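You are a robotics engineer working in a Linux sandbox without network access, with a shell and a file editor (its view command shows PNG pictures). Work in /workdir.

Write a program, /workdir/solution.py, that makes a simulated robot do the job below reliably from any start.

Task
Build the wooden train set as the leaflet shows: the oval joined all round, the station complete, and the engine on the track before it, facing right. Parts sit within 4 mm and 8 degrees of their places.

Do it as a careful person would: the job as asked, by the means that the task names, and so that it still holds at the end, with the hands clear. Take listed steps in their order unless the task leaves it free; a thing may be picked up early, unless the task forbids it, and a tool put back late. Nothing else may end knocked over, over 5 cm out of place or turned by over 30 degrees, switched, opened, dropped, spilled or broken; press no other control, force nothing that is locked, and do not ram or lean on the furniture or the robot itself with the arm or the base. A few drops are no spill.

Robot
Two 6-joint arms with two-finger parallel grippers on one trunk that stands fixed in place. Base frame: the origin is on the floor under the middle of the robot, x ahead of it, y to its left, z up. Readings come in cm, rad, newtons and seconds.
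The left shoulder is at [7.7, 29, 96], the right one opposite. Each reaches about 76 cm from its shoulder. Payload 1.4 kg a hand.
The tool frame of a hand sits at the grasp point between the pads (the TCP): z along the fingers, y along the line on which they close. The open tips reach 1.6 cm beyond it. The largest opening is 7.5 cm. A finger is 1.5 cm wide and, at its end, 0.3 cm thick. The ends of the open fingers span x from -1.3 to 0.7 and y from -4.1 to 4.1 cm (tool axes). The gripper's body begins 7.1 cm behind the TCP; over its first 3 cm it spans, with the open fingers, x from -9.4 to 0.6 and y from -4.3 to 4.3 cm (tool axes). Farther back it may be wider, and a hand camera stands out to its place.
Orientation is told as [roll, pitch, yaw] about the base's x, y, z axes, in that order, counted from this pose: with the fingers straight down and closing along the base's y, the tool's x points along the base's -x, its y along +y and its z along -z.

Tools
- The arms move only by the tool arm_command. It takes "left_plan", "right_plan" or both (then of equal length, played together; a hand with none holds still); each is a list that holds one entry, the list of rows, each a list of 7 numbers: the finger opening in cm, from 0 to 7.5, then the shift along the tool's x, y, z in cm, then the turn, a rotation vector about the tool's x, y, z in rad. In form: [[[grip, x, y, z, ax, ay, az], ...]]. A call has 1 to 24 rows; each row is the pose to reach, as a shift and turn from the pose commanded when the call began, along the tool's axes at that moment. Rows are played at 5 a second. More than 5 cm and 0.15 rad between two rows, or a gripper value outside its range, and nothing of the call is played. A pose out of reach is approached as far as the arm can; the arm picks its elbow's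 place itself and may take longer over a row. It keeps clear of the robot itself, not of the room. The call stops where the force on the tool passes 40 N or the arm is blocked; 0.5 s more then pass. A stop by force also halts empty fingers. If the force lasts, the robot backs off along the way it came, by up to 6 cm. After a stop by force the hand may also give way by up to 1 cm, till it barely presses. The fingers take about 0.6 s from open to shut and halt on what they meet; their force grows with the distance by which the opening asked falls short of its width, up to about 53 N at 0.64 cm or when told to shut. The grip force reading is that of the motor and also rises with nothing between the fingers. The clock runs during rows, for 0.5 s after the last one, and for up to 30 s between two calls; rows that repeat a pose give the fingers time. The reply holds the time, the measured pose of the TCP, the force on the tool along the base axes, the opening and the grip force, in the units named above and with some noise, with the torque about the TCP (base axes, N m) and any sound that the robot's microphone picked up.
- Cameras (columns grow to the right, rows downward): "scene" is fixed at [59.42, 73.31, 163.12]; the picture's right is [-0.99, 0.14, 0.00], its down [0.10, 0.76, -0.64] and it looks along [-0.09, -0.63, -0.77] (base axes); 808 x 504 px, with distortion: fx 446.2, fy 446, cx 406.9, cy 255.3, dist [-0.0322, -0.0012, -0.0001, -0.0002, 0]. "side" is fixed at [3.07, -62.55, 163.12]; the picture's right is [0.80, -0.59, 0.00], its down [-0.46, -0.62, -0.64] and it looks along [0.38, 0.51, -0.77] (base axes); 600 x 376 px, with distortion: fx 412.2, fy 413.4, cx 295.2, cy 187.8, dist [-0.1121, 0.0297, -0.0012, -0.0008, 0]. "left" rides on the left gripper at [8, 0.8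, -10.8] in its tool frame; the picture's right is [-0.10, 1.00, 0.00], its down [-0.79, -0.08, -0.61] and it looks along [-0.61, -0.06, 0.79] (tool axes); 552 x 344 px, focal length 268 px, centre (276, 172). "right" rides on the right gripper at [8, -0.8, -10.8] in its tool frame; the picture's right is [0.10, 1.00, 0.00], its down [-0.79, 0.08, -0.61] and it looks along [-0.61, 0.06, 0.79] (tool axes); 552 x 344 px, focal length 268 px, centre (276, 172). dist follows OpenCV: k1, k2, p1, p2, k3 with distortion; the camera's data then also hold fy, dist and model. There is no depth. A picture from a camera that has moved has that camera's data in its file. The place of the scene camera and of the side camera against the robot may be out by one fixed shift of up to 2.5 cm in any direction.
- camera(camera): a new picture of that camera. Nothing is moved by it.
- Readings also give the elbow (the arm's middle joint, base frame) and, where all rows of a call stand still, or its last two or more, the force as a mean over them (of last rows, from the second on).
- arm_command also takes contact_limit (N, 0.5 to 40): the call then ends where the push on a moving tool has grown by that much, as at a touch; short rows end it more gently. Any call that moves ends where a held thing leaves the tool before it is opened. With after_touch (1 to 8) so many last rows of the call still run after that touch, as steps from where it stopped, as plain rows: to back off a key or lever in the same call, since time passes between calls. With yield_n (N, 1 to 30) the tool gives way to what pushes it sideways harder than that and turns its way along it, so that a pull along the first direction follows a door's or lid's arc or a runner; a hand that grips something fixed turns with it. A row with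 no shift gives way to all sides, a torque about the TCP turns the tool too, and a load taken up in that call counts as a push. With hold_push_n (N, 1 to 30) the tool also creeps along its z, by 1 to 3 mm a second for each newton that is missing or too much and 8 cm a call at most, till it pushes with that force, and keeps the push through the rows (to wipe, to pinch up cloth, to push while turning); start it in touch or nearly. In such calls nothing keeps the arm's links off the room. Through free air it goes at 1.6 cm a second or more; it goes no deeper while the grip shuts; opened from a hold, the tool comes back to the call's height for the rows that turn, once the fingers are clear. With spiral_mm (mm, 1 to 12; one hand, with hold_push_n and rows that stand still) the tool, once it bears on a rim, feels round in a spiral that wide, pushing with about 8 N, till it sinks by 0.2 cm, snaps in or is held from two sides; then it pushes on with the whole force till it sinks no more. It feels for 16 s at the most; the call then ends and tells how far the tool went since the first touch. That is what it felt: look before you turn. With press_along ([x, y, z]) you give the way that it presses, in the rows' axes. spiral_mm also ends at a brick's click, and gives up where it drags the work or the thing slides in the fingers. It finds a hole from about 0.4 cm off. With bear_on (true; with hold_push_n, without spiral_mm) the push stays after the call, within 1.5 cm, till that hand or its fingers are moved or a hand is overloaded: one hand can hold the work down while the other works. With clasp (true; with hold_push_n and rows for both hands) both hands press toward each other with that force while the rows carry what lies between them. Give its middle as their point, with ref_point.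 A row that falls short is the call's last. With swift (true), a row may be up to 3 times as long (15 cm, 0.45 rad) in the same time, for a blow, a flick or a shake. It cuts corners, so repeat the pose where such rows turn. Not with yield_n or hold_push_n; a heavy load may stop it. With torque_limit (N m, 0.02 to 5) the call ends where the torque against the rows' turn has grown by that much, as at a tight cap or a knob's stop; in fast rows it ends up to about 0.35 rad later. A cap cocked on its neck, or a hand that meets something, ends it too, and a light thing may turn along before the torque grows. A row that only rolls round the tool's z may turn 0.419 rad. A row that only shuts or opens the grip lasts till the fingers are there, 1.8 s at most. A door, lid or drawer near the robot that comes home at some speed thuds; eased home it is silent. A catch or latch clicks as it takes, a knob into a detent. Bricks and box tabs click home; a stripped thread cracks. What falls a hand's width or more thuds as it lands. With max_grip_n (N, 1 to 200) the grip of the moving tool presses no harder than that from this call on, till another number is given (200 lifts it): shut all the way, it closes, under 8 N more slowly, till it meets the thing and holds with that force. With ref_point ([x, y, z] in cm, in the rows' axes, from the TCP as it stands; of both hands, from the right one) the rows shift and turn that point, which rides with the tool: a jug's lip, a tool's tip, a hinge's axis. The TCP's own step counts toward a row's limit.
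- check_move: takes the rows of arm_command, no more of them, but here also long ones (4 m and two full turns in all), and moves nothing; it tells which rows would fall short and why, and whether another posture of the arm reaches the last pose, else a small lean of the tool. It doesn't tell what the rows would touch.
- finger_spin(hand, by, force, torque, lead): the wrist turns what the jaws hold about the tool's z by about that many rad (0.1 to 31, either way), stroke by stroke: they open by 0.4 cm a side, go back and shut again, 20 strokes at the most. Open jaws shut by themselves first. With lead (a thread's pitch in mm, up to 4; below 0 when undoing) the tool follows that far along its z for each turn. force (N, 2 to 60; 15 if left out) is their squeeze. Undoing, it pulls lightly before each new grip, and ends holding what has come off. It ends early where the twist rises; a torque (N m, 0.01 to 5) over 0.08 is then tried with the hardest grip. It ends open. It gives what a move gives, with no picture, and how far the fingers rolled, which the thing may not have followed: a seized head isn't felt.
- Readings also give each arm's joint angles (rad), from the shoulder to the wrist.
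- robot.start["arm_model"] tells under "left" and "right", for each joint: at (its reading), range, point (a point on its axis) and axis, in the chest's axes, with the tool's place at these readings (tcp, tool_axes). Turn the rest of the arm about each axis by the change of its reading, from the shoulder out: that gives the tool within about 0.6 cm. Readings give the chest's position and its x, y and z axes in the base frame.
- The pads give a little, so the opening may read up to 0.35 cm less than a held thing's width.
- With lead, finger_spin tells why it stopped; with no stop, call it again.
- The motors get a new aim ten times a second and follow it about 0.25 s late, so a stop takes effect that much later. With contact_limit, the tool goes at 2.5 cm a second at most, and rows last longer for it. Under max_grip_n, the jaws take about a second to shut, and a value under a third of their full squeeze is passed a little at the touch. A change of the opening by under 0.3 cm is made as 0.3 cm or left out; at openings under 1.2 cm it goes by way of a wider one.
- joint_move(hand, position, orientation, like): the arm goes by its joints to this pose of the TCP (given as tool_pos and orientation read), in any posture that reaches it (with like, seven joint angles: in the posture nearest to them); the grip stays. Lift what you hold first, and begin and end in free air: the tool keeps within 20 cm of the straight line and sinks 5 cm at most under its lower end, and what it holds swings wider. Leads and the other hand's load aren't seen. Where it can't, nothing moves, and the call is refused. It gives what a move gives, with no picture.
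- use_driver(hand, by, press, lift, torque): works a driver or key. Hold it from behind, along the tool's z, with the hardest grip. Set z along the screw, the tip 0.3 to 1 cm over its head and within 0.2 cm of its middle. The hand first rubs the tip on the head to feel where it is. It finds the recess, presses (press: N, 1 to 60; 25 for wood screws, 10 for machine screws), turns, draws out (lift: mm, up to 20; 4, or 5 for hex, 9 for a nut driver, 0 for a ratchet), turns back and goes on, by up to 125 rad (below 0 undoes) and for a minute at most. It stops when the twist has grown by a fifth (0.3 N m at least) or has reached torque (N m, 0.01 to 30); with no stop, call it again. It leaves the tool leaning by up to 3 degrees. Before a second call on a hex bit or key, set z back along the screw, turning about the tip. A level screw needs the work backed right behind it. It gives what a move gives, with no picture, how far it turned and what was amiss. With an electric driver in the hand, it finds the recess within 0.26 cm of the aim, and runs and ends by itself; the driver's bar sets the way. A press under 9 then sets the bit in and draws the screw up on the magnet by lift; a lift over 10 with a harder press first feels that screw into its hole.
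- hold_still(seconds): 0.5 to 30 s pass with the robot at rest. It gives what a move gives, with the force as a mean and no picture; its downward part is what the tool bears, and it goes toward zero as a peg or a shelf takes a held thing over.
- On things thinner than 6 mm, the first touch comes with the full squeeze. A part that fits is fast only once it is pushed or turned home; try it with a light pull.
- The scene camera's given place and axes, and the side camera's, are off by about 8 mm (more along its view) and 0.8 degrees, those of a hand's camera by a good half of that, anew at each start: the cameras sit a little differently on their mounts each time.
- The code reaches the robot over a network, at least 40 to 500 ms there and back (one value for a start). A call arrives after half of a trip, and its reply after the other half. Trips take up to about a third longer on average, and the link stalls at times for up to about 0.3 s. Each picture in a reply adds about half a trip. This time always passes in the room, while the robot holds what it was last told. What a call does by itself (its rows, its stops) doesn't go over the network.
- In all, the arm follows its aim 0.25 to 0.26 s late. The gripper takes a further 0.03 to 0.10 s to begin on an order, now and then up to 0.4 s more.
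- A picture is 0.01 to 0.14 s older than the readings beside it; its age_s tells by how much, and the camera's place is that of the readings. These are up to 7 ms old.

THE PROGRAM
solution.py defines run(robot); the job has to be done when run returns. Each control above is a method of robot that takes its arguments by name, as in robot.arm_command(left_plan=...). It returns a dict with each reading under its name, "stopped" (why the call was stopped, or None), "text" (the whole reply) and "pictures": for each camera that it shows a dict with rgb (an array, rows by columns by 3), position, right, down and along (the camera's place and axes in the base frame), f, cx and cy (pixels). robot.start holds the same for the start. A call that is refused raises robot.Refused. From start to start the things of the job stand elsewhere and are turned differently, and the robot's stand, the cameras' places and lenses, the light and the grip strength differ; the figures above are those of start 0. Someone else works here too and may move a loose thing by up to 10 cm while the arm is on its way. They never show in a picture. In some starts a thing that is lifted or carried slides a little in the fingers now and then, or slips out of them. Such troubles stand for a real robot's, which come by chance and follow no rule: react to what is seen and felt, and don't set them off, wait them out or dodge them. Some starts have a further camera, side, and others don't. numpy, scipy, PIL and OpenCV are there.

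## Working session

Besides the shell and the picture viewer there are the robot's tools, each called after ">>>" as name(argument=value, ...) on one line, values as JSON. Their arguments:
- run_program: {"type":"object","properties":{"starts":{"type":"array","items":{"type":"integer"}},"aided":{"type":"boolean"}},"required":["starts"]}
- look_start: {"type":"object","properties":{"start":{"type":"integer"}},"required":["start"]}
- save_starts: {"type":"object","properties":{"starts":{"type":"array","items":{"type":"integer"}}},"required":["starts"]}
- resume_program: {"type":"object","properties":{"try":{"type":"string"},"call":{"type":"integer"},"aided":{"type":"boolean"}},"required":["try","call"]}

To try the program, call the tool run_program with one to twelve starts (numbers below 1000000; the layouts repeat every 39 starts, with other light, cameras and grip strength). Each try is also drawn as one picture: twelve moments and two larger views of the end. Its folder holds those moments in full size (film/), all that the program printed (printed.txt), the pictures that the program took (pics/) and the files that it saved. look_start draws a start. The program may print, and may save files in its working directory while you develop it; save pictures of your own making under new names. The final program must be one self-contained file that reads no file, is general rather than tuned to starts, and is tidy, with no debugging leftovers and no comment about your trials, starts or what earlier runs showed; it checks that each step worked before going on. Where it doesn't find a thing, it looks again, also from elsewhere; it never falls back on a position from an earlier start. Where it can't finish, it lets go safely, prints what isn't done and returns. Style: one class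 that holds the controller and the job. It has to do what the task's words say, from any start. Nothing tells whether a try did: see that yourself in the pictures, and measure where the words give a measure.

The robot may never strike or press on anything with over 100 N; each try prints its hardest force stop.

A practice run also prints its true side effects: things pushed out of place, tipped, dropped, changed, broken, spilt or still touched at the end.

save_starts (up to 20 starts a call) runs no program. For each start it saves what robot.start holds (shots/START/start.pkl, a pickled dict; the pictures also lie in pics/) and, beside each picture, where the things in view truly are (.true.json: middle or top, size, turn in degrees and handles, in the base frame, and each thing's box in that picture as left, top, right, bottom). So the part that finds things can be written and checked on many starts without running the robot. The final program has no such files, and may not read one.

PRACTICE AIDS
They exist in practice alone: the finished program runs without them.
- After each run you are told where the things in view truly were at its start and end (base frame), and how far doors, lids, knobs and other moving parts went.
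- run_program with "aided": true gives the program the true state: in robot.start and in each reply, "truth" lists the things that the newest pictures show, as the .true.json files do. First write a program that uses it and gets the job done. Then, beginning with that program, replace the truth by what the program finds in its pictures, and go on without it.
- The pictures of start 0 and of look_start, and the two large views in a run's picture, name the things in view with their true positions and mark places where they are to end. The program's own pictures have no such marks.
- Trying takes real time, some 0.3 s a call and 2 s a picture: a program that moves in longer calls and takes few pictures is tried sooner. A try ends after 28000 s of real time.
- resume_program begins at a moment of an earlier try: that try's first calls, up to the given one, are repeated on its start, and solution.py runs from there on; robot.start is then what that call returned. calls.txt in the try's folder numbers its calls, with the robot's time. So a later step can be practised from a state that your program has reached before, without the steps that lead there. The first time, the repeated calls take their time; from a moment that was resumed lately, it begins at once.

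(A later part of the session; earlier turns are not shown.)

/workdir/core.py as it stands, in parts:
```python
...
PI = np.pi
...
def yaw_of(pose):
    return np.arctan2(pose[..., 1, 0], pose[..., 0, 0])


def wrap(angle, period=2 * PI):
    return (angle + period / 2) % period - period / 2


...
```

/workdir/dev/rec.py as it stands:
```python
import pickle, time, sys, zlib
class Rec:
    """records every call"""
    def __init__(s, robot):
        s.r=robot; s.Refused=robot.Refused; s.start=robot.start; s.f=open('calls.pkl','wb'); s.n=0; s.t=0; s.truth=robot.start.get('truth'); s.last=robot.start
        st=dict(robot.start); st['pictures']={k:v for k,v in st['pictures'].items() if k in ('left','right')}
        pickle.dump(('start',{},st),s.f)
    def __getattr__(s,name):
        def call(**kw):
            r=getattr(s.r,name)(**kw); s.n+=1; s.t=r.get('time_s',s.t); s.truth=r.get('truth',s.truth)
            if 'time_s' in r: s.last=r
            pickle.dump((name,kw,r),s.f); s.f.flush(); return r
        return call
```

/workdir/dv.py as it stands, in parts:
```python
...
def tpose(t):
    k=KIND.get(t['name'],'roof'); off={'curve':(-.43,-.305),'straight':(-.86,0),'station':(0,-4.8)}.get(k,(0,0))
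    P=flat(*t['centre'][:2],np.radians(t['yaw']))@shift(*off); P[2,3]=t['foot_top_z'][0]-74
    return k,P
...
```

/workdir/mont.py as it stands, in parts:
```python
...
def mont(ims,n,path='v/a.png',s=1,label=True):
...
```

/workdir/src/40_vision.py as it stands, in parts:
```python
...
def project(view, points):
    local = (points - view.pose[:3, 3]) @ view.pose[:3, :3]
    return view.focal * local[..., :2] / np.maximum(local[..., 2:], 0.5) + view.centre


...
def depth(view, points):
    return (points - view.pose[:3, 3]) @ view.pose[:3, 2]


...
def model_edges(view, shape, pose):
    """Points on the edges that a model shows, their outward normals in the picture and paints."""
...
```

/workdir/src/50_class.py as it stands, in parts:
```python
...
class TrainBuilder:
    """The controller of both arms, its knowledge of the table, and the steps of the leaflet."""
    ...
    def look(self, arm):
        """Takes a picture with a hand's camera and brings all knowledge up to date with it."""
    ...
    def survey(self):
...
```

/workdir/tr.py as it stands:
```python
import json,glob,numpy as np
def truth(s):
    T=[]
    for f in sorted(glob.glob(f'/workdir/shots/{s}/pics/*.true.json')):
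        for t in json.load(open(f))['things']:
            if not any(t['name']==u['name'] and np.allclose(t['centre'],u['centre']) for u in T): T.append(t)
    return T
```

>>> run_program(starts=[0,1,2,3,4,5,6,7,8,9,10,11])

```text
start 0: the program ran to its end; ended at 38 s after 28 calls; force stops 0; side effects: none; picture: runs/009_start0/film.png
truly, at the start (base frame, cm): toy station middle [43.5, 6.0, 74.9], turned -87.0 degrees; curved track middle [66.3, -25.6, 74.6], turned -13.0 degrees; curved track middle [52.5, -20.3, 74.6], turned 123.0 degrees; curved track middle [42.2, -23.0, 74.6], turned -105.0 degrees; curved track middle [32.0, -18.5, 74.6], turned -75.0 degrees; straight track middle [39.8, -35.7, 74.6], turned -25.0 degrees; curved track middle [61.3, 23.5, 74.6], turned 136.0 degrees; curved track middle [48.9, 22.3, 74.6], turned -140.0 degrees; curved track middle [51.6, 35.6, 74.6], turned 107.0 degrees; curved track middle [31.8, 25.7, 74.6], turned -96.0 degrees; toy engine middle [39.5, 43.1, 76.6], turned 15.0 degrees; roof post middle [61.4, -6.8, 77.0], turned -131.0 degrees; roof post middle [62.7, -47.3, 77.0], turned 2.0 degrees; toy signal middle [50.8, -31.1, 77.5], turned -53.0 degrees; toy tree middle [80.4, 44.9, 77.3], turned -61.0 degrees; toy tree middle [64.5, -0.6, 77.3], turned -82.0 degrees
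truly, at the end (base frame, cm): toy station middle [43.5, 6.0, 74.9], turned -87.0 degrees; curved track middle [66.3, -25.6, 74.6], turned -13.0 degrees; curved track middle [52.5, -20.3, 74.6], turned 123.0 degrees; curved track middle [42.2, -23.0, 74.6], turned -105.0 degrees; curved track middle [32.0, -18.5, 74.6], turned -75.0 degrees; straight track middle [39.8, -35.7, 74.6], turned -25.0 degrees; curved track middle [61.3, 23.5, 74.6], turned 136.0 degrees; curved track middle [48.9, 22.3, 74.6], turned -140.0 degrees; curved track middle [51.6, 35.6, 74.6], turned 107.0 degrees; curved track middle [31.8, 25.7, 74.6], turned -96.0 degrees; toy engine middle [39.5, 43.1, 76.6], turned 15.0 degrees; roof post middle [61.4, -6.8, 77.0], turned -131.0 degrees; roof post middle [62.7, -47.3, 77.0], turned 2.0 degrees; toy signal middle [50.8, -31.1, 77.5], turned -53.0 degrees; toy tree middle [80.4, 44.9, 77.3], turned -61.0 degrees; toy tree middle [64.5, -0.6, 77.3], turned -82.0 degrees

start 1: the program ran to its end; ended at 40 s after 28 calls; force stops 0; side effects: none; picture: runs/009_start1/film.png
truly, at the start (base frame, cm): toy station middle [43.5, 7.3, 74.9], turned -91.0 degrees; curved track middle [57.8, -14.4, 74.6], turned -3.0 degrees; curved track middle [50.7, -25.3, 74.6], turned 91.0 degrees; curved track middle [42.3, -17.7, 74.6], turned -98.0 degrees; curved track middle [31.4, -21.1, 74.6], turned -98.0 degrees; straight track middle [37.5, -38.1, 74.6], turned 144.0 degrees; curved track middle [60.7, 35.1, 74.6], turned 12.0 degrees; curved track middle [52.0, 24.7, 74.6], turned 40.0 degrees; curved track middle [42.3, 37.4, 74.6], turned 92.0 degrees; curved track middle [34.5, 38.6, 74.6], turned -101.0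 degrees; toy engine middle [39.7, 50.6, 76.6], turned -111.0 degrees; roof post middle [55.2, 2.7, 77.0], turned 38.0 degrees; roof post middle [44.6, -26.2, 77.0], turned -5.0 degrees; toy signal middle [71.1, -22.7, 77.5], turned -124.0 degrees; toy tree middle [50.1, 34.4, 77.3], turned -11.0 degrees; toy tree middle [67.1, -32.0, 77.3], turned 50.0 degrees
truly, at the end (base frame, cm): toy station middle [43.5, 7.3, 74.9], turned -91.0 degrees; curved track middle [57.8, -14.4, 74.6], turned -3.0 degrees; curved track middle [50.7, -25.3, 74.6], turned 91.0 degrees; curved track middle [42.3, -17.7, 74.6], turned -98.0 degrees; curved track middle [31.4, -21.1, 74.6], turned -98.0 degrees; straight track middle [37.5, -38.1, 74.6], turned 144.0 degrees; curved track middle [60.7, 35.1, 74.6], turned 12.0 degrees; curved track middle [52.0, 24.7, 74.6], turned 40.0 degrees; curved track middle [42.3, 37.4, 74.6], turned 92.0 degrees; curved track middle [34.5, 38.6, 74.6], turned -101.0 degrees; toy engine middle [39.7, 50.6, 76.6], turned -111.0 degrees; roof post middle [55.2, 2.7, 77.0], turned 38.0 degrees; roof post middle [44.6, -26.2, 77.0], turned -5.0 degrees; toy signal middle [71.1, -22.7, 77.5], turned -124.0 degrees; toy tree middle [50.1, 34.4, 77.3], turned -11.0 degrees; toy tree middle [67.1, -32.0, 77.3], turned 50.0 degrees

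start 2: the program ran to its end; ended at 50 s after 28 calls; force stops 0; side effects: none; picture: runs/009_start2/film.png
truly, at the start (base frame, cm): toy station middle [40.0, 4.1, 74.9], turned -137.0 degrees; curved track middle [55.3, -18.4, 74.6], turned -57.0 degrees; curved track middle [46.0, -18.3, 74.6], turned 92.0 degrees; curved track middle [37.0, -20.5, 74.6], turned -91.0 degrees; curved track middle [30.4, -14.7, 74.6], turned -95.0 degrees; straight track middle [39.5, -35.2, 74.6], turned -17.0 degrees; curved track middle [48.1, 29.1, 74.6], turned -69.0 degrees; curved track middle [51.1, 43.9, 74.6], turned 177.0 degrees; curved track middle [37.6, 38.4, 74.6], turned 83.0 degrees; curved track middle [30.0, 25.4, 74.6], turned -110.0 degrees; toy engine middle [26.3, 53.6, 76.6], turned -74.0 degrees; roof post middle [39.4, -47.9, 77.0], turned -147.0 degrees; roof post middle [58.1, -31.6, 77.0], turned -18.0 degrees; toy signal middle [52.1, -35.1, 77.5], turned -121.0 degrees; toy tree middle [38.9, 22.5, 77.3], turned 67.0 degrees; toy tree middle [34.8, -43.2, 77.3], turned -161.0 degrees
truly, at the end (base frame, cm): toy station middle [40.0, 4.1, 74.9], turned -137.0 degrees; curved track middle [55.3, -18.4, 74.6], turned -57.0 degrees; curved track middle [46.0, -18.3, 74.6], turned 92.0 degrees; curved track middle [37.0, -20.5, 74.6], turned -91.0 degrees; curved track middle [30.4, -14.7, 74.6], turned -95.0 degrees; straight track middle [39.5, -35.2, 74.6], turned -17.0 degrees; curved track middle [48.1, 29.1, 74.6], turned -69.0 degrees; curved track middle [51.1, 43.9, 74.6], turned 177.0 degrees; curved track middle [37.6, 38.4, 74.6], turned 83.0 degrees; curved track middle [30.0, 25.4, 74.6], turned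 -110.0 degrees; toy engine middle [26.3, 53.6, 76.6], turned -74.0 degrees; roof post middle [39.4, -47.9, 77.0], turned -147.0 degrees; roof post middle [58.1, -31.6, 77.0], turned -18.0 degrees; toy signal middle [52.1, -35.1, 77.5], turned -121.0 degrees; toy tree middle [38.9, 22.5, 77.3], turned 67.0 degrees; toy tree middle [34.8, -43.2, 77.3], turned -161.0 degrees

start 3: the program ran to its end; ended at 41 s after 28 calls; force stops 0; side effects: none; picture: runs/009_start3/film.png
truly, at the start (base frame, cm): toy station middle [39.0, -1.8, 74.9], turned 30.0 degrees; curved track middle [51.9, -16.5, 74.6], turned 178.0 degrees; curved track middle [48.7, -25.8, 74.6], turned 83.0 degrees; curved track middle [39.6, -19.6, 74.6], turned -73.0 degrees; curved track middle [27.4, -20.0, 74.6], turned -108.0 degrees; straight track middle [34.6, -42.7, 74.6], turned -2.0 degrees; curved track middle [55.7, 34.5, 74.6], turned 112.0 degrees; curved track middle [45.7, 19.2, 74.6], turned 107.0 degrees; curved track middle [36.7, 28.6, 74.6], turned 84.0 degrees; curved track middle [26.7, 30.7, 74.6], turned -77.0 degrees; toy engine middle [33.6, 47.5, 76.6], turned 71.0 degrees; roof post middle [35.9, -52.0, 77.0], turned -144.0 degrees; roof post middle [60.2, -38.2, 77.0], turned 112.0 degrees; toy signal middle [46.1, -44.5, 77.5], turned -99.0 degrees; toy tree middle [55.4, 43.8, 77.3], turned 87.0 degrees; toy tree middle [67.7, -27.2, 77.3], turned -72.0 degrees
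truly, at the end (base frame, cm): toy station middle [39.0, -1.8, 74.9], turned 30.0 degrees; curved track middle [51.9, -16.5, 74.6], turned 178.0 degrees; curved track middle [48.7, -25.8, 74.6], turned 83.0 degrees; curved track middle [39.6, -19.6, 74.6], turned -73.0 degrees; curved track middle [27.4, -20.0, 74.6], turned -108.0 degrees; straight track middle [34.6, -42.7, 74.6], turned -2.0 degrees; curved track middle [55.7, 34.5, 74.6], turned 112.0 degrees; curved track middle [45.7, 19.2, 74.6], turned 107.0 degrees; curved track middle [36.7, 28.6, 74.6], turned 84.0 degrees; curved track middle [26.7, 30.7, 74.6], turned -77.0 degrees; toy engine middle [33.6, 47.5, 76.6], turned 71.0 degrees; roof post middle [35.9, -52.0, 77.0], turned -144.0 degrees; roof post middle [60.2, -38.2, 77.0], turned 112.0 degrees; toy signal middle [46.1, -44.5, 77.5], turned -99.0 degrees; toy tree middle [55.4, 43.8, 77.3], turned 87.0 degrees; toy tree middle [67.7, -27.2, 77.3], turned -72.0 degrees

start 4: the program ran to its end; ended at 39 s after 28 calls; force stops 0; side effects: none; picture: runs/009_start4/film.png
truly, at the start (base frame, cm): toy station middle [40.1, 17.5, 74.9], turned -167.0 degrees; curved track middle [38.8, -0.4, 74.6], turned 67.0 degrees; curved track middle [48.2, -11.8, 74.6], turned 172.0 degrees; curved track middle [36.8, -21.5, 74.6], turned 111.0 degrees; curved track middle [23.2, -11.6, 74.6], turned -76.0 degrees; straight track middle [27.3, -35.2, 74.6], turned 29.0 degrees; curved track middle [62.9, 39.0, 74.6], turned 87.0 degrees; curved track middle [44.5, 34.6, 74.6], turned -60.0 degrees; curved track middle [32.3, 35.0, 74.6], turned 102.0 degrees; curved track middle [20.8, 35.5, 74.6], turned -91.0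 degrees; toy engine middle [36.6, 53.0, 76.6], turned 61.0 degrees; roof post middle [55.5, -21.1, 77.0], turned 85.0 degrees; toy signal middle [60.4, -23.5, 77.5], turned -105.0 degrees; toy tree middle [49.4, 50.2, 77.3], turned -31.0 degrees; toy tree middle [53.2, -41.0, 77.3], turned -139.0 degrees; station roof middle [47.3, 58.4, 75.3], turned 168.0 degrees
truly, at the end (base frame, cm): toy station middle [40.1, 17.5, 74.9], turned -167.0 degrees; curved track middle [38.8, -0.4, 74.6], turned 67.0 degrees; curved track middle [48.2, -11.8, 74.6], turned 172.0 degrees; curved track middle [36.8, -21.5, 74.6], turned 111.0 degrees; curved track middle [23.2, -11.6, 74.6], turned -76.0 degrees; straight track middle [27.3, -35.2, 74.6], turned 29.0 degrees; curved track middle [62.9, 39.0, 74.6], turned 87.0 degrees; curved track middle [44.5, 34.6, 74.6], turned -60.0 degrees; curved track middle [32.3, 35.0, 74.6], turned 102.0 degrees; curved track middle [20.8, 35.5, 74.6], turned -91.0 degrees; toy engine middle [36.6, 53.0, 76.6], turned 61.0 degrees; roof post middle [55.5, -21.1, 77.0], turned 85.0 degrees; roof post middle [25.4, -25.9, 77.0], turned 176.0 degrees; toy signal middle [60.4, -23.5, 77.5], turned -105.0 degrees; toy tree middle [49.4, 50.2, 77.3], turned -31.0 degrees; toy tree middle [53.2, -41.0, 77.3], turned -139.0 degrees

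start 5: the program ran to its end; ended at 45 s after 28 calls; force stops 0; side effects: none; picture: runs/009_start5/film.png
truly, at the start (base frame, cm): toy station middle [27.8, 3.3, 74.9], turned -84.0 degrees; curved track middle [46.6, -9.3, 74.6], turned -11.0 degrees; curved track middle [35.6, -20.5, 74.6], turned 94.0 degrees; curved track middle [28.7, -22.7, 74.6], turned -92.0 degrees; curved track middle [18.1, -22.6, 74.6], turned -98.0 degrees; straight track middle [21.2, -33.0, 74.6], turned -8.0 degrees; curved track middle [51.3, 28.9, 74.6], turned -14.0 degrees; curved track middle [39.3, 38.0, 74.6], turned -85.0 degrees; curved track middle [24.4, 20.2, 74.6], turned 147.0 degrees; curved track middle [23.8, 40.6, 74.6], turned 169.0 degrees; toy engine middle [19.9, 49.4, 76.6], turned 17.0 degrees; roof post middle [61.4, -32.8, 77.0], turned 86.0 degrees; roof post middle [36.8, -30.2, 77.0], turned -65.0 degrees; toy signal middle [54.5, -15.8, 77.5], turned -85.0 degrees; toy tree middle [30.9, 29.2, 77.3], turned 59.0 degrees; toy tree middle [53.2, -20.5, 77.3], turned -100.0 degrees
truly, at the end (base frame, cm): toy station middle [27.8, 3.3, 74.9], turned -84.0 degrees; curved track middle [46.6, -9.3, 74.6], turned -11.0 degrees; curved track middle [35.6, -20.5, 74.6], turned 94.0 degrees; curved track middle [28.7, -22.7, 74.6], turned -92.0 degrees; curved track middle [18.1, -22.6, 74.6], turned -98.0 degrees; straight track middle [21.2, -33.0, 74.6], turned -8.0 degrees; curved track middle [51.3, 28.9, 74.6], turned -14.0 degrees; curved track middle [39.3, 38.0, 74.6], turned -85.0 degrees; curved track middle [24.4, 20.2, 74.6], turned 147.0 degrees; curved track middle [23.8, 40.6, 74.6], turned 169.0 degrees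; toy engine middle [19.9, 49.4, 76.6], turned 17.0 degrees; roof post middle [61.4, -32.8, 77.0], turned 86.0 degrees; roof post middle [36.8, -30.2, 77.0], turned -65.0 degrees; toy signal middle [54.5, -15.8, 77.5], turned -85.0 degrees; toy tree middle [30.9, 29.2, 77.3], turned 59.0 degrees; toy tree middle [53.2, -20.5, 77.3], turned -100.0 degrees

start 6: the program ran to its end; ended at 38 s after 28 calls; force stops 0; side effects: none; picture: runs/009_start6/film.png
truly, at the start (base frame, cm): toy station middle [43.5, 7.9, 74.9], turned 167.0 degrees; curved track middle [59.4, -23.7, 74.6], turned 81.0 degrees; curved track middle [56.6, -8.2, 74.6], turned -38.0 degrees; curved track middle [48.4, -20.2, 74.6], turned 89.0 degrees; curved track middle [38.7, -13.5, 74.6], turned -70.0 degrees; straight track middle [50.3, -34.2, 74.6], turned -4.0 degrees; curved track middle [71.3, 39.5, 74.6], turned 127.0 degrees; curved track middle [58.9, 28.3, 74.6], turned -51.0 degrees; curved track middle [48.3, 29.0, 74.6], turned 102.0 degrees; curved track middle [39.0, 27.2, 74.6], turned -63.0 degrees; toy engine middle [36.7, 42.4, 76.6], turned -4.0 degrees; roof post middle [55.6, -42.2, 77.0], turned -163.0 degrees; roof post middle [47.1, -5.5, 77.0], turned -66.0 degrees; toy signal middle [53.5, -24.3, 77.5], turned -57.0 degrees; toy tree middle [37.4, 49.8, 77.3], turned 35.0 degrees; toy tree middle [72.6, -48.2, 77.3], turned -107.0 degrees
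truly, at the end (base frame, cm): toy station middle [43.5, 7.9, 74.9], turned 167.0 degrees; curved track middle [59.4, -23.7, 74.6], turned 81.0 degrees; curved track middle [56.6, -8.2, 74.6], turned -38.0 degrees; curved track middle [48.4, -20.2, 74.6], turned 89.0 degrees; curved track middle [38.7, -13.5, 74.6], turned -70.0 degrees; straight track middle [50.3, -34.2, 74.6], turned -4.0 degrees; curved track middle [71.3, 39.5, 74.6], turned 127.0 degrees; curved track middle [58.9, 28.3, 74.6], turned -51.0 degrees; curved track middle [48.3, 29.0, 74.6], turned 102.0 degrees; curved track middle [39.0, 27.2, 74.6], turned -63.0 degrees; toy engine middle [36.7, 42.4, 76.6], turned -4.0 degrees; roof post middle [55.6, -42.2, 77.0], turned -163.0 degrees; roof post middle [47.1, -5.5, 77.0], turned -66.0 degrees; toy signal middle [53.5, -24.3, 77.5], turned -57.0 degrees; toy tree middle [37.4, 49.8, 77.3], turned 35.0 degrees; toy tree middle [72.6, -48.2, 77.3], turned -107.0 degrees

start 7: the program ran to its end; ended at 46 s after 28 calls; force stops 0; side effects: none; picture: runs/009_start7/film.png
truly, at the start (base frame, cm): toy station middle [38.3, 11.3, 74.9], turned 170.0 degrees; curved track middle [61.6, -26.7, 74.6], turned -114.0 degrees; curved track middle [49.5, -17.5, 74.6], turned 1.0 degrees; curved track middle [38.8, -23.6, 74.6], turned 81.0 degrees; curved track middle [26.1, -18.0, 74.6], turned -102.0 degrees; straight track middle [37.2, -36.1, 74.6], turned 9.0 degrees; curved track middle [66.9, 35.5, 74.6], turned -55.0 degrees; curved track middle [50.4, 34.1, 74.6], turned -62.0 degrees; curved track middle [41.1, 29.0, 74.6], turned 79.0 degrees; curved track middle [31.6, 27.9, 74.6], turned -109.0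 degrees; toy engine middle [32.6, 45.9, 76.6], turned 29.0 degrees; roof post middle [28.9, -44.0, 77.0], turned 68.0 degrees; roof post middle [24.4, -36.0, 77.0], turned -62.0 degrees; toy signal middle [51.4, -28.7, 77.5], turned -109.0 degrees; toy tree middle [56.4, 49.4, 77.3], turned -11.0 degrees; toy tree middle [47.3, -8.6, 77.3], turned -21.0 degrees
truly, at the end (base frame, cm): toy station middle [38.3, 11.3, 74.9], turned 170.0 degrees; curved track middle [61.6, -26.7, 74.6], turned -114.0 degrees; curved track middle [49.5, -17.5, 74.6], turned 1.0 degrees; curved track middle [38.8, -23.6, 74.6], turned 81.0 degrees; curved track middle [26.1, -18.0, 74.6], turned -102.0 degrees; straight track middle [37.2, -36.1, 74.6], turned 9.0 degrees; curved track middle [66.9, 35.5, 74.6], turned -55.0 degrees; curved track middle [50.4, 34.1, 74.6], turned -62.0 degrees; curved track middle [41.1, 29.0, 74.6], turned 79.0 degrees; curved track middle [31.6, 27.9, 74.6], turned -109.0 degrees; toy engine middle [32.6, 45.9, 76.6], turned 29.0 degrees; roof post middle [28.9, -44.0, 77.0], turned 68.0 degrees; roof post middle [24.4, -36.0, 77.0], turned -62.0 degrees; toy signal middle [51.4, -28.7, 77.5], turned -109.0 degrees; toy tree middle [56.4, 49.4, 77.3], turned -11.0 degrees; toy tree middle [47.3, -8.6, 77.3], turned -21.0 degrees

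start 8: the program ran to its end; ended at 36 s after 28 calls; force stops 0; side effects: none; picture: runs/009_start8/film.png
truly, at the start (base frame, cm): toy station middle [37.0, 7.5, 74.9], turned 155.0 degrees; curved track middle [51.2, -12.1, 74.6], turned -74.0 degrees; curved track middle [41.9, -14.5, 74.6], turned 83.0 degrees; curved track middle [34.0, -15.0, 74.6], turned -104.0 degrees; curved track middle [21.7, -12.3, 74.6], turned -71.0 degrees; straight track middle [35.9, -29.0, 74.6], turned -1.0 degrees; curved track middle [59.3, 43.0, 74.6], turned -167.0 degrees; curved track middle [43.3, 26.4, 74.6], turned -92.0 degrees; curved track middle [35.5, 33.8, 74.6], turned 73.0 degrees; curved track middle [25.6, 33.2, 74.6], turned -103.0 degrees; toy engine middle [32.1, 50.3, 76.6], turned -3.0 degrees; roof post middle [23.0, -24.5, 77.0], turned 140.0 degrees; roof post middle [60.5, -30.0, 77.0], turned -71.0 degrees; toy signal middle [50.2, -21.2, 77.5], turned -126.0 degrees; toy tree middle [53.9, 19.2, 77.3], turned 125.0 degrees; toy tree middle [62.6, -20.3, 77.3], turned 148.0 degrees
truly, at the end (base frame, cm): toy station middle [37.0, 7.5, 74.9], turned 155.0 degrees; curved track middle [51.2, -12.1, 74.6], turned -74.0 degrees; curved track middle [41.9, -14.5, 74.6], turned 83.0 degrees; curved track middle [34.0, -15.0, 74.6], turned -104.0 degrees; curved track middle [21.7, -12.3, 74.6], turned -71.0 degrees; straight track middle [35.9, -29.0, 74.6], turned -1.0 degrees; curved track middle [59.3, 43.0, 74.6], turned -167.0 degrees; curved track middle [43.3, 26.4, 74.6], turned -92.0 degrees; curved track middle [35.5, 33.8, 74.6], turned 73.0 degrees; curved track middle [25.6, 33.2, 74.6], turned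 -103.0 degrees; toy engine middle [32.1, 50.3, 76.6], turned -3.0 degrees; roof post middle [23.0, -24.5, 77.0], turned 140.0 degrees; roof post middle [60.5, -30.0, 77.0], turned -71.0 degrees; toy signal middle [50.2, -21.2, 77.5], turned -126.0 degrees; toy tree middle [53.9, 19.2, 77.3], turned 125.0 degrees; toy tree middle [62.6, -20.3, 77.3], turned 148.0 degrees

start 9: the program ran to its end; ended at 47 s after 28 calls; force stops 0; side effects: none; picture: runs/009_start9/film.png
truly, at the start (base frame, cm): toy station middle [35.5, 13.5, 74.9], turned -86.0 degrees; curved track middle [50.5, -13.8, 74.6], turned 163.0 degrees; curved track middle [46.0, -4.0, 74.6], turned 169.0 degrees; curved track middle [40.0, -16.3, 74.6], turned -101.0 degrees; curved track middle [27.9, -9.8, 74.6], turned -90.0 degrees; straight track middle [36.0, -29.2, 74.6], turned -12.0 degrees; curved track middle [39.6, 58.3, 74.6], turned 6.0 degrees; curved track middle [58.1, 35.9, 74.6], turned -82.0 degrees; curved track middle [44.2, 30.5, 74.6], turned -32.0 degrees; curved track middle [33.0, 41.8, 74.6], turned -47.0 degrees; toy engine middle [26.3, 56.5, 76.6], turned 76.0 degrees; roof post middle [47.9, 7.2, 77.0], turned 112.0 degrees; roof post middle [61.4, -32.7, 77.0], turned -171.0 degrees; toy signal middle [54.5, -25.1, 77.5], turned -95.0 degrees; toy tree middle [52.0, 59.6, 77.3], turned -42.0 degrees; toy tree middle [48.7, -23.2, 77.3], turned -131.0 degrees
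truly, at the end (base frame, cm): toy station middle [35.5, 13.5, 74.9], turned -86.0 degrees; curved track middle [50.5, -13.8, 74.6], turned 163.0 degrees; curved track middle [46.0, -4.0, 74.6], turned 169.0 degrees; curved track middle [40.0, -16.3, 74.6], turned -101.0 degrees; curved track middle [27.9, -9.8, 74.6], turned -90.0 degrees; straight track middle [36.0, -29.2, 74.6], turned -12.0 degrees; curved track middle [39.6, 58.3, 74.6], turned 6.0 degrees; curved track middle [58.1, 35.9, 74.6], turned -82.0 degrees; curved track middle [44.2, 30.5, 74.6], turned -32.0 degrees; curved track middle [33.0, 41.8, 74.6], turned -47.0 degrees; toy engine middle [26.3, 56.5, 76.6], turned 76.0 degrees; roof post middle [47.9, 7.2, 77.0], turned 112.0 degrees; roof post middle [61.4, -32.7, 77.0], turned -171.0 degrees; toy signal middle [54.5, -25.1, 77.5], turned -95.0 degrees; toy tree middle [52.0, 59.6, 77.3], turned -42.0 degrees; toy tree middle [48.7, -23.2, 77.3], turned -131.0 degrees

start 10: the program ran to its end; ended at 38 s after 28 calls; force stops 0; side effects: none; picture: runs/009_start10/film.png
truly, at the start (base frame, cm): toy station middle [41.0, 5.7, 74.9], turned -9.0 degrees; curved track middle [65.2, -13.2, 74.6], turned 37.0 degrees; curved track middle [43.2, -30.0, 74.6], turned -81.0 degrees; curved track middle [37.2, -14.0, 74.6], turned 103.0 degrees; curved track middle [22.4, -12.9, 74.6], turned -93.0 degrees; straight track middle [28.1, -42.6, 74.6], turned -146.0 degrees; curved track middle [49.2, 22.3, 74.6], turned -144.0 degrees; curved track middle [49.0, 40.0, 74.6], turned -110.0 degrees; curved track middle [34.6, 38.3, 74.6], turned 85.0 degrees; curved track middle [23.2, 35.4, 74.6], turned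 -74.0 degrees; toy engine middle [28.5, 51.3, 76.6], turned 43.0 degrees; roof post middle [55.5, 4.9, 77.0], turned -167.0 degrees; roof post middle [60.6, -25.9, 77.0], turned 67.0 degrees; toy signal middle [54.5, -28.9, 77.5], turned -89.0 degrees; toy tree middle [41.9, 49.4, 77.3], turned 102.0 degrees; toy tree middle [51.4, -12.9, 77.3], turned 155.0 degrees
truly, at the end (base frame, cm): toy station middle [41.0, 5.7, 74.9], turned -9.0 degrees; curved track middle [65.2, -13.2, 74.6], turned 37.0 degrees; curved track middle [43.2, -30.0, 74.6], turned -81.0 degrees; curved track middle [37.2, -14.0, 74.6], turned 103.0 degrees; curved track middle [22.4, -12.9, 74.6], turned -93.0 degrees; straight track middle [28.1, -42.6, 74.6], turned -146.0 degrees; curved track middle [49.2, 22.3, 74.6], turned -144.0 degrees; curved track middle [49.0, 40.0, 74.6], turned -110.0 degrees; curved track middle [34.6, 38.3, 74.6], turned 85.0 degrees; curved track middle [23.2, 35.4, 74.6], turned -74.0 degrees; toy engine middle [28.5, 51.3, 76.6], turned 43.0 degrees; roof post middle [55.5, 4.9, 77.0], turned -167.0 degrees; roof post middle [60.6, -25.9, 77.0], turned 67.0 degrees; toy signal middle [54.5, -28.9, 77.5], turned -89.0 degrees; toy tree middle [41.9, 49.4, 77.3], turned 102.0 degrees; toy tree middle [51.4, -12.9, 77.3], turned 155.0 degrees

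start 11: the program ran to its end; ended at 44 s after 28 calls; force stops 0; side effects: none; picture: runs/009_start11/film.png
truly, at the start (base frame, cm): toy station middle [41.0, 9.7, 74.9], turned -137.0 degrees; curved track middle [58.6, -7.9, 74.6], turned 105.0 degrees; curved track middle [50.1, -12.5, 74.6], turned -92.0 degrees; curved track middle [40.4, -22.7, 74.6], turned -81.0 degrees; curved track middle [29.4, -21.7, 74.6], turned -64.0 degrees; straight track middle [43.3, -34.3, 74.6], turned -160.0 degrees; curved track middle [56.0, 29.7, 74.6], turned -4.0 degrees; curved track middle [45.5, 30.5, 74.6], turned -85.0 degrees; curved track middle [29.3, 36.2, 74.6], turned -159.0 degrees; curved track middle [33.8, 27.2, 74.6], turned -172.0 degrees; toy engine middle [34.6, 45.9, 76.6], turned -21.0 degrees; roof post middle [60.6, 8.6, 77.0], turned 21.0 degrees; roof post middle [58.6, -25.8, 77.0], turned 17.0 degrees; toy signal middle [67.6, -18.5, 77.5], turned -95.0 degrees; toy tree middle [56.2, 37.5, 77.3], turned 40.0 degrees; toy tree middle [48.6, -43.1, 77.3], turned 145.0 degrees
truly, at the end (base frame, cm): toy station middle [41.0, 9.7, 74.9], turned -137.0 degrees; curved track middle [58.6, -7.9, 74.6], turned 105.0 degrees; curved track middle [50.1, -12.5, 74.6], turned -92.0 degrees; curved track middle [40.4, -22.7, 74.6], turned -81.0 degrees; curved track middle [29.4, -21.7, 74.6], turned -64.0 degrees; straight track middle [43.3, -34.3, 74.6], turned -160.0 degrees; curved track middle [56.0, 29.7, 74.6], turned -4.0 degrees; curved track middle [45.5, 30.5, 74.6], turned -85.0 degrees; curved track middle [29.3, 36.2, 74.6], turned -159.0 degrees; curved track middle [33.8, 27.2, 74.6], turned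 -172.0 degrees; toy engine middle [34.6, 45.9, 76.6], turned -21.0 degrees; roof post middle [60.6, 8.6, 77.0], turned 21.0 degrees; roof post middle [58.6, -25.8, 77.0], turned 17.0 degrees; toy signal middle [67.6, -18.5, 77.5], turned -95.0 degrees; toy tree middle [56.2, 37.5, 77.3], turned 40.0 degrees; toy tree middle [48.6, -43.1, 77.3], turned 145.0 degrees
```

```bash
cd /workdir
cat > replay.py <<'E'
from dv import *
def load(path):
    f=open(path+'/calls.pkl','rb');L=[]
    while True:
        try: L.append(pickle.load(f))
        except EOFError: return L
class Fake:
    class Refused(Exception): pass
    def __init__(s,path): s.L=load(path);s.start=s.L[0][2];s.i=0
    def __getattr__(s,name):
        def call(**kw):
            s.i+=1;n,k,r=s.L[s.i];assert n==name,(n,name,s.i);return r
        return call
def overlay(b,v,flip=True):
    im=(255*np.clip(v.colour/255,0,1)**.8).astype('u1')
    for p in b.parts.values():
        if depth(v,p.pose[:3,3])<4: continue
        px=project(v,model_edges(v,p.shape,p.pose)[0]);col=(255,0,255) if p.seen==b.looks else (0,255,255)
        for q in np.rint(px).astype(int):
            if 0<=q[0]<552 and 0<=q[1]<344: im[q[1],q[0]]=col
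    return im[::-1,::-1]
E
cat > t10.py <<'E'
from replay import *
import time
show=int(sys.argv[1]);ims=[]
for s in (range(12) if len(sys.argv)<3 else [show]):
    b=TrainBuilder(Fake(f'runs/009_start{s}'));look=b.look;N=[]
    def lk(arm):
        v=look(arm);N.append(len(b.parts))
        if s==show: ims.append(overlay(b,v))
    b.look=lk;t=time.time();b.survey();t=time.time()-t
    T=[tpose(t) for t in truth(s)];E=[];miss=[];used=set()
    for k,P in T:
        c=[p for p in b.parts.values() if p.kind==k and np.linalg.norm(p.pose[:2,3]-P[:2,3])<3]
        if not c: miss.append((k,P[:2,3].round()));continue
        p=c[0];used.add(p.slot);e=np.r_[p.pose[:3,3]-P[:3,3],np.degrees(wrap(yaw_of(p.pose)-yaw_of(P),2*PI/p.shape.folds if k!='signal' else PI/2))*(p.shape.folds<12)];E.append(e)
        if abs(e[3])>6 or not p.resting: print('   ',k,e,p.resting)
    E=np.array(E)
    print(s,'%.1fs'%t,N,'mean',E.mean(0).round(2),'sd',E.std(0).round(2),'miss',miss,'extra',[(p.kind,p.pose[:2,3].round(),p.sightings) for p in b.parts.values() if p.slot not in used])
mont(ims,3)
E
python3 t10.py 0
```

```text
    straight [   1.297    0.555   -0.    -178.823] True
0 7.7s [4, 6, 8, 8, 10, 10, 13, 14, 14, 15, 16, 16] mean [  0.87   0.68   0.   -11.76] sd [ 0.3   0.14  0.   44.66] miss [('tree', array([80., 45.]))] extra [('roof', array([52., 46.]), 1)]
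    signal [-1.103  0.696 -0.001  9.389] True
1 7.7s [3, 5, 9, 10, 11, 11, 13, 14, 15, 15, 16, 16] mean [-1.3   0.65 -0.    0.85] sd [0.19 0.05 0.   2.22] miss [] extra []
2 7.5s [4, 5, 9, 10, 11, 11, 14, 15, 15, 15, 16, 17] mean [-0.17  1.34  0.    1.81] sd [1.28 0.39 0.   1.18] miss [('curve', array([52., 44.])), ('engine', array([26., 54.]))] extra [('engine', array([23., 54.]), 3), ('roof', array([63., 38.]), 2), ('curve', array([49., 46.]), 2)]
3 7.6s [4, 4, 7, 8, 9, 10, 13, 13, 14, 15, 16, 17] mean [-0.39  1.41  0.    1.46] sd [1.27 0.47 0.   1.22] miss [('station', array([41., -6.])), ('tree', array([55., 44.]))] extra [('tree', array([53., 46.]), 2), ('roof', array([42., 45.]), 2), ('straight', array([41., -5.]), 1)]
    signal [ 0.336  0.256 -0.001  7.43 ] True
4 6.9s [4, 4, 7, 8, 9, 10, 15, 16, 16, 16, 16, 16] mean [0.11 0.21 0.   0.63] sd [0.17 0.1  0.   1.83] miss [('roof', array([47., 58.]))] extra [('post', array([ 26., -26.]), 2)]
5 7.1s [5, 5, 7, 7, 9, 9, 12, 12, 12, 12, 13, 14] mean [-0.07  0.19  0.    0.7 ] sd [0.54 0.18 0.   0.56] miss [('station', array([23.,  3.])), ('curve', array([ 18., -22.])), ('straight', array([ 20., -33.]))] extra [('roof', array([34., 51.]), 2)]
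    straight [  -0.404    0.318    0.001 -179.707] True
6 6.9s [3, 5, 10, 10, 11, 11, 13, 14, 14, 15, 15, 15] mean [ -0.45   0.29  -0.   -12.99] sd [ 0.4   0.13  0.   46.24] miss [('station', array([45., 13.])), ('tree', array([ 73., -48.]))] extra [('roof', array([65.,  9.]), 2)]
7 7.9s [5, 6, 8, 9, 11, 11, 13, 15, 15, 15, 15, 17] mean [ 0.32 -1.38 -0.   -1.22] sd [0.67 0.58 0.   1.02] miss [('straight', array([ 36., -36.]))] extra [('straight', array([40., 15.]), 2), ('roof', array([46., 49.]), 2)]
8 7.4s [5, 5, 8, 9, 11, 12, 15, 16, 18, 18, 18, 18] mean [-0.07  0.24 -0.    0.31] sd [0.25 0.06 0.   1.3 ] miss [('post', array([ 23., -24.]))] extra [('straight', array([39., 12.]), 3), ('post', array([63., 29.]), 1), ('roof', array([41., 60.]), 1)]
    signal [-1.6   -0.948  0.    38.754] True
9 7.7s [2, 5, 7, 8, 10, 11, 13, 14, 15, 16, 16, 17] mean [-0.74 -0.69  0.    1.47] sd [0.8  0.28 0.   9.65] miss [] extra [('roof', array([52., 18.]), 5)]
10 6.0s [4, 5, 7, 8, 10, 10, 13, 15, 15, 15, 16, 16] mean [-1.63 -0.73  0.   -0.91] sd [0.62 0.27 0.   0.92] miss [('post', array([56.,  5.]))] extra [('roof', array([32., 22.]), 3)]
    signal [ 0.872  1.638 -0.001 19.993] True
11 6.9s [4, 5, 8, 9, 11, 12, 15, 15, 16, 17, 17, 17] mean [ 0.24  1.21 -0.    2.21] sd [0.69 0.27 0.   4.65] miss [] extra [('roof', array([50., 50.]), 1)]
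```

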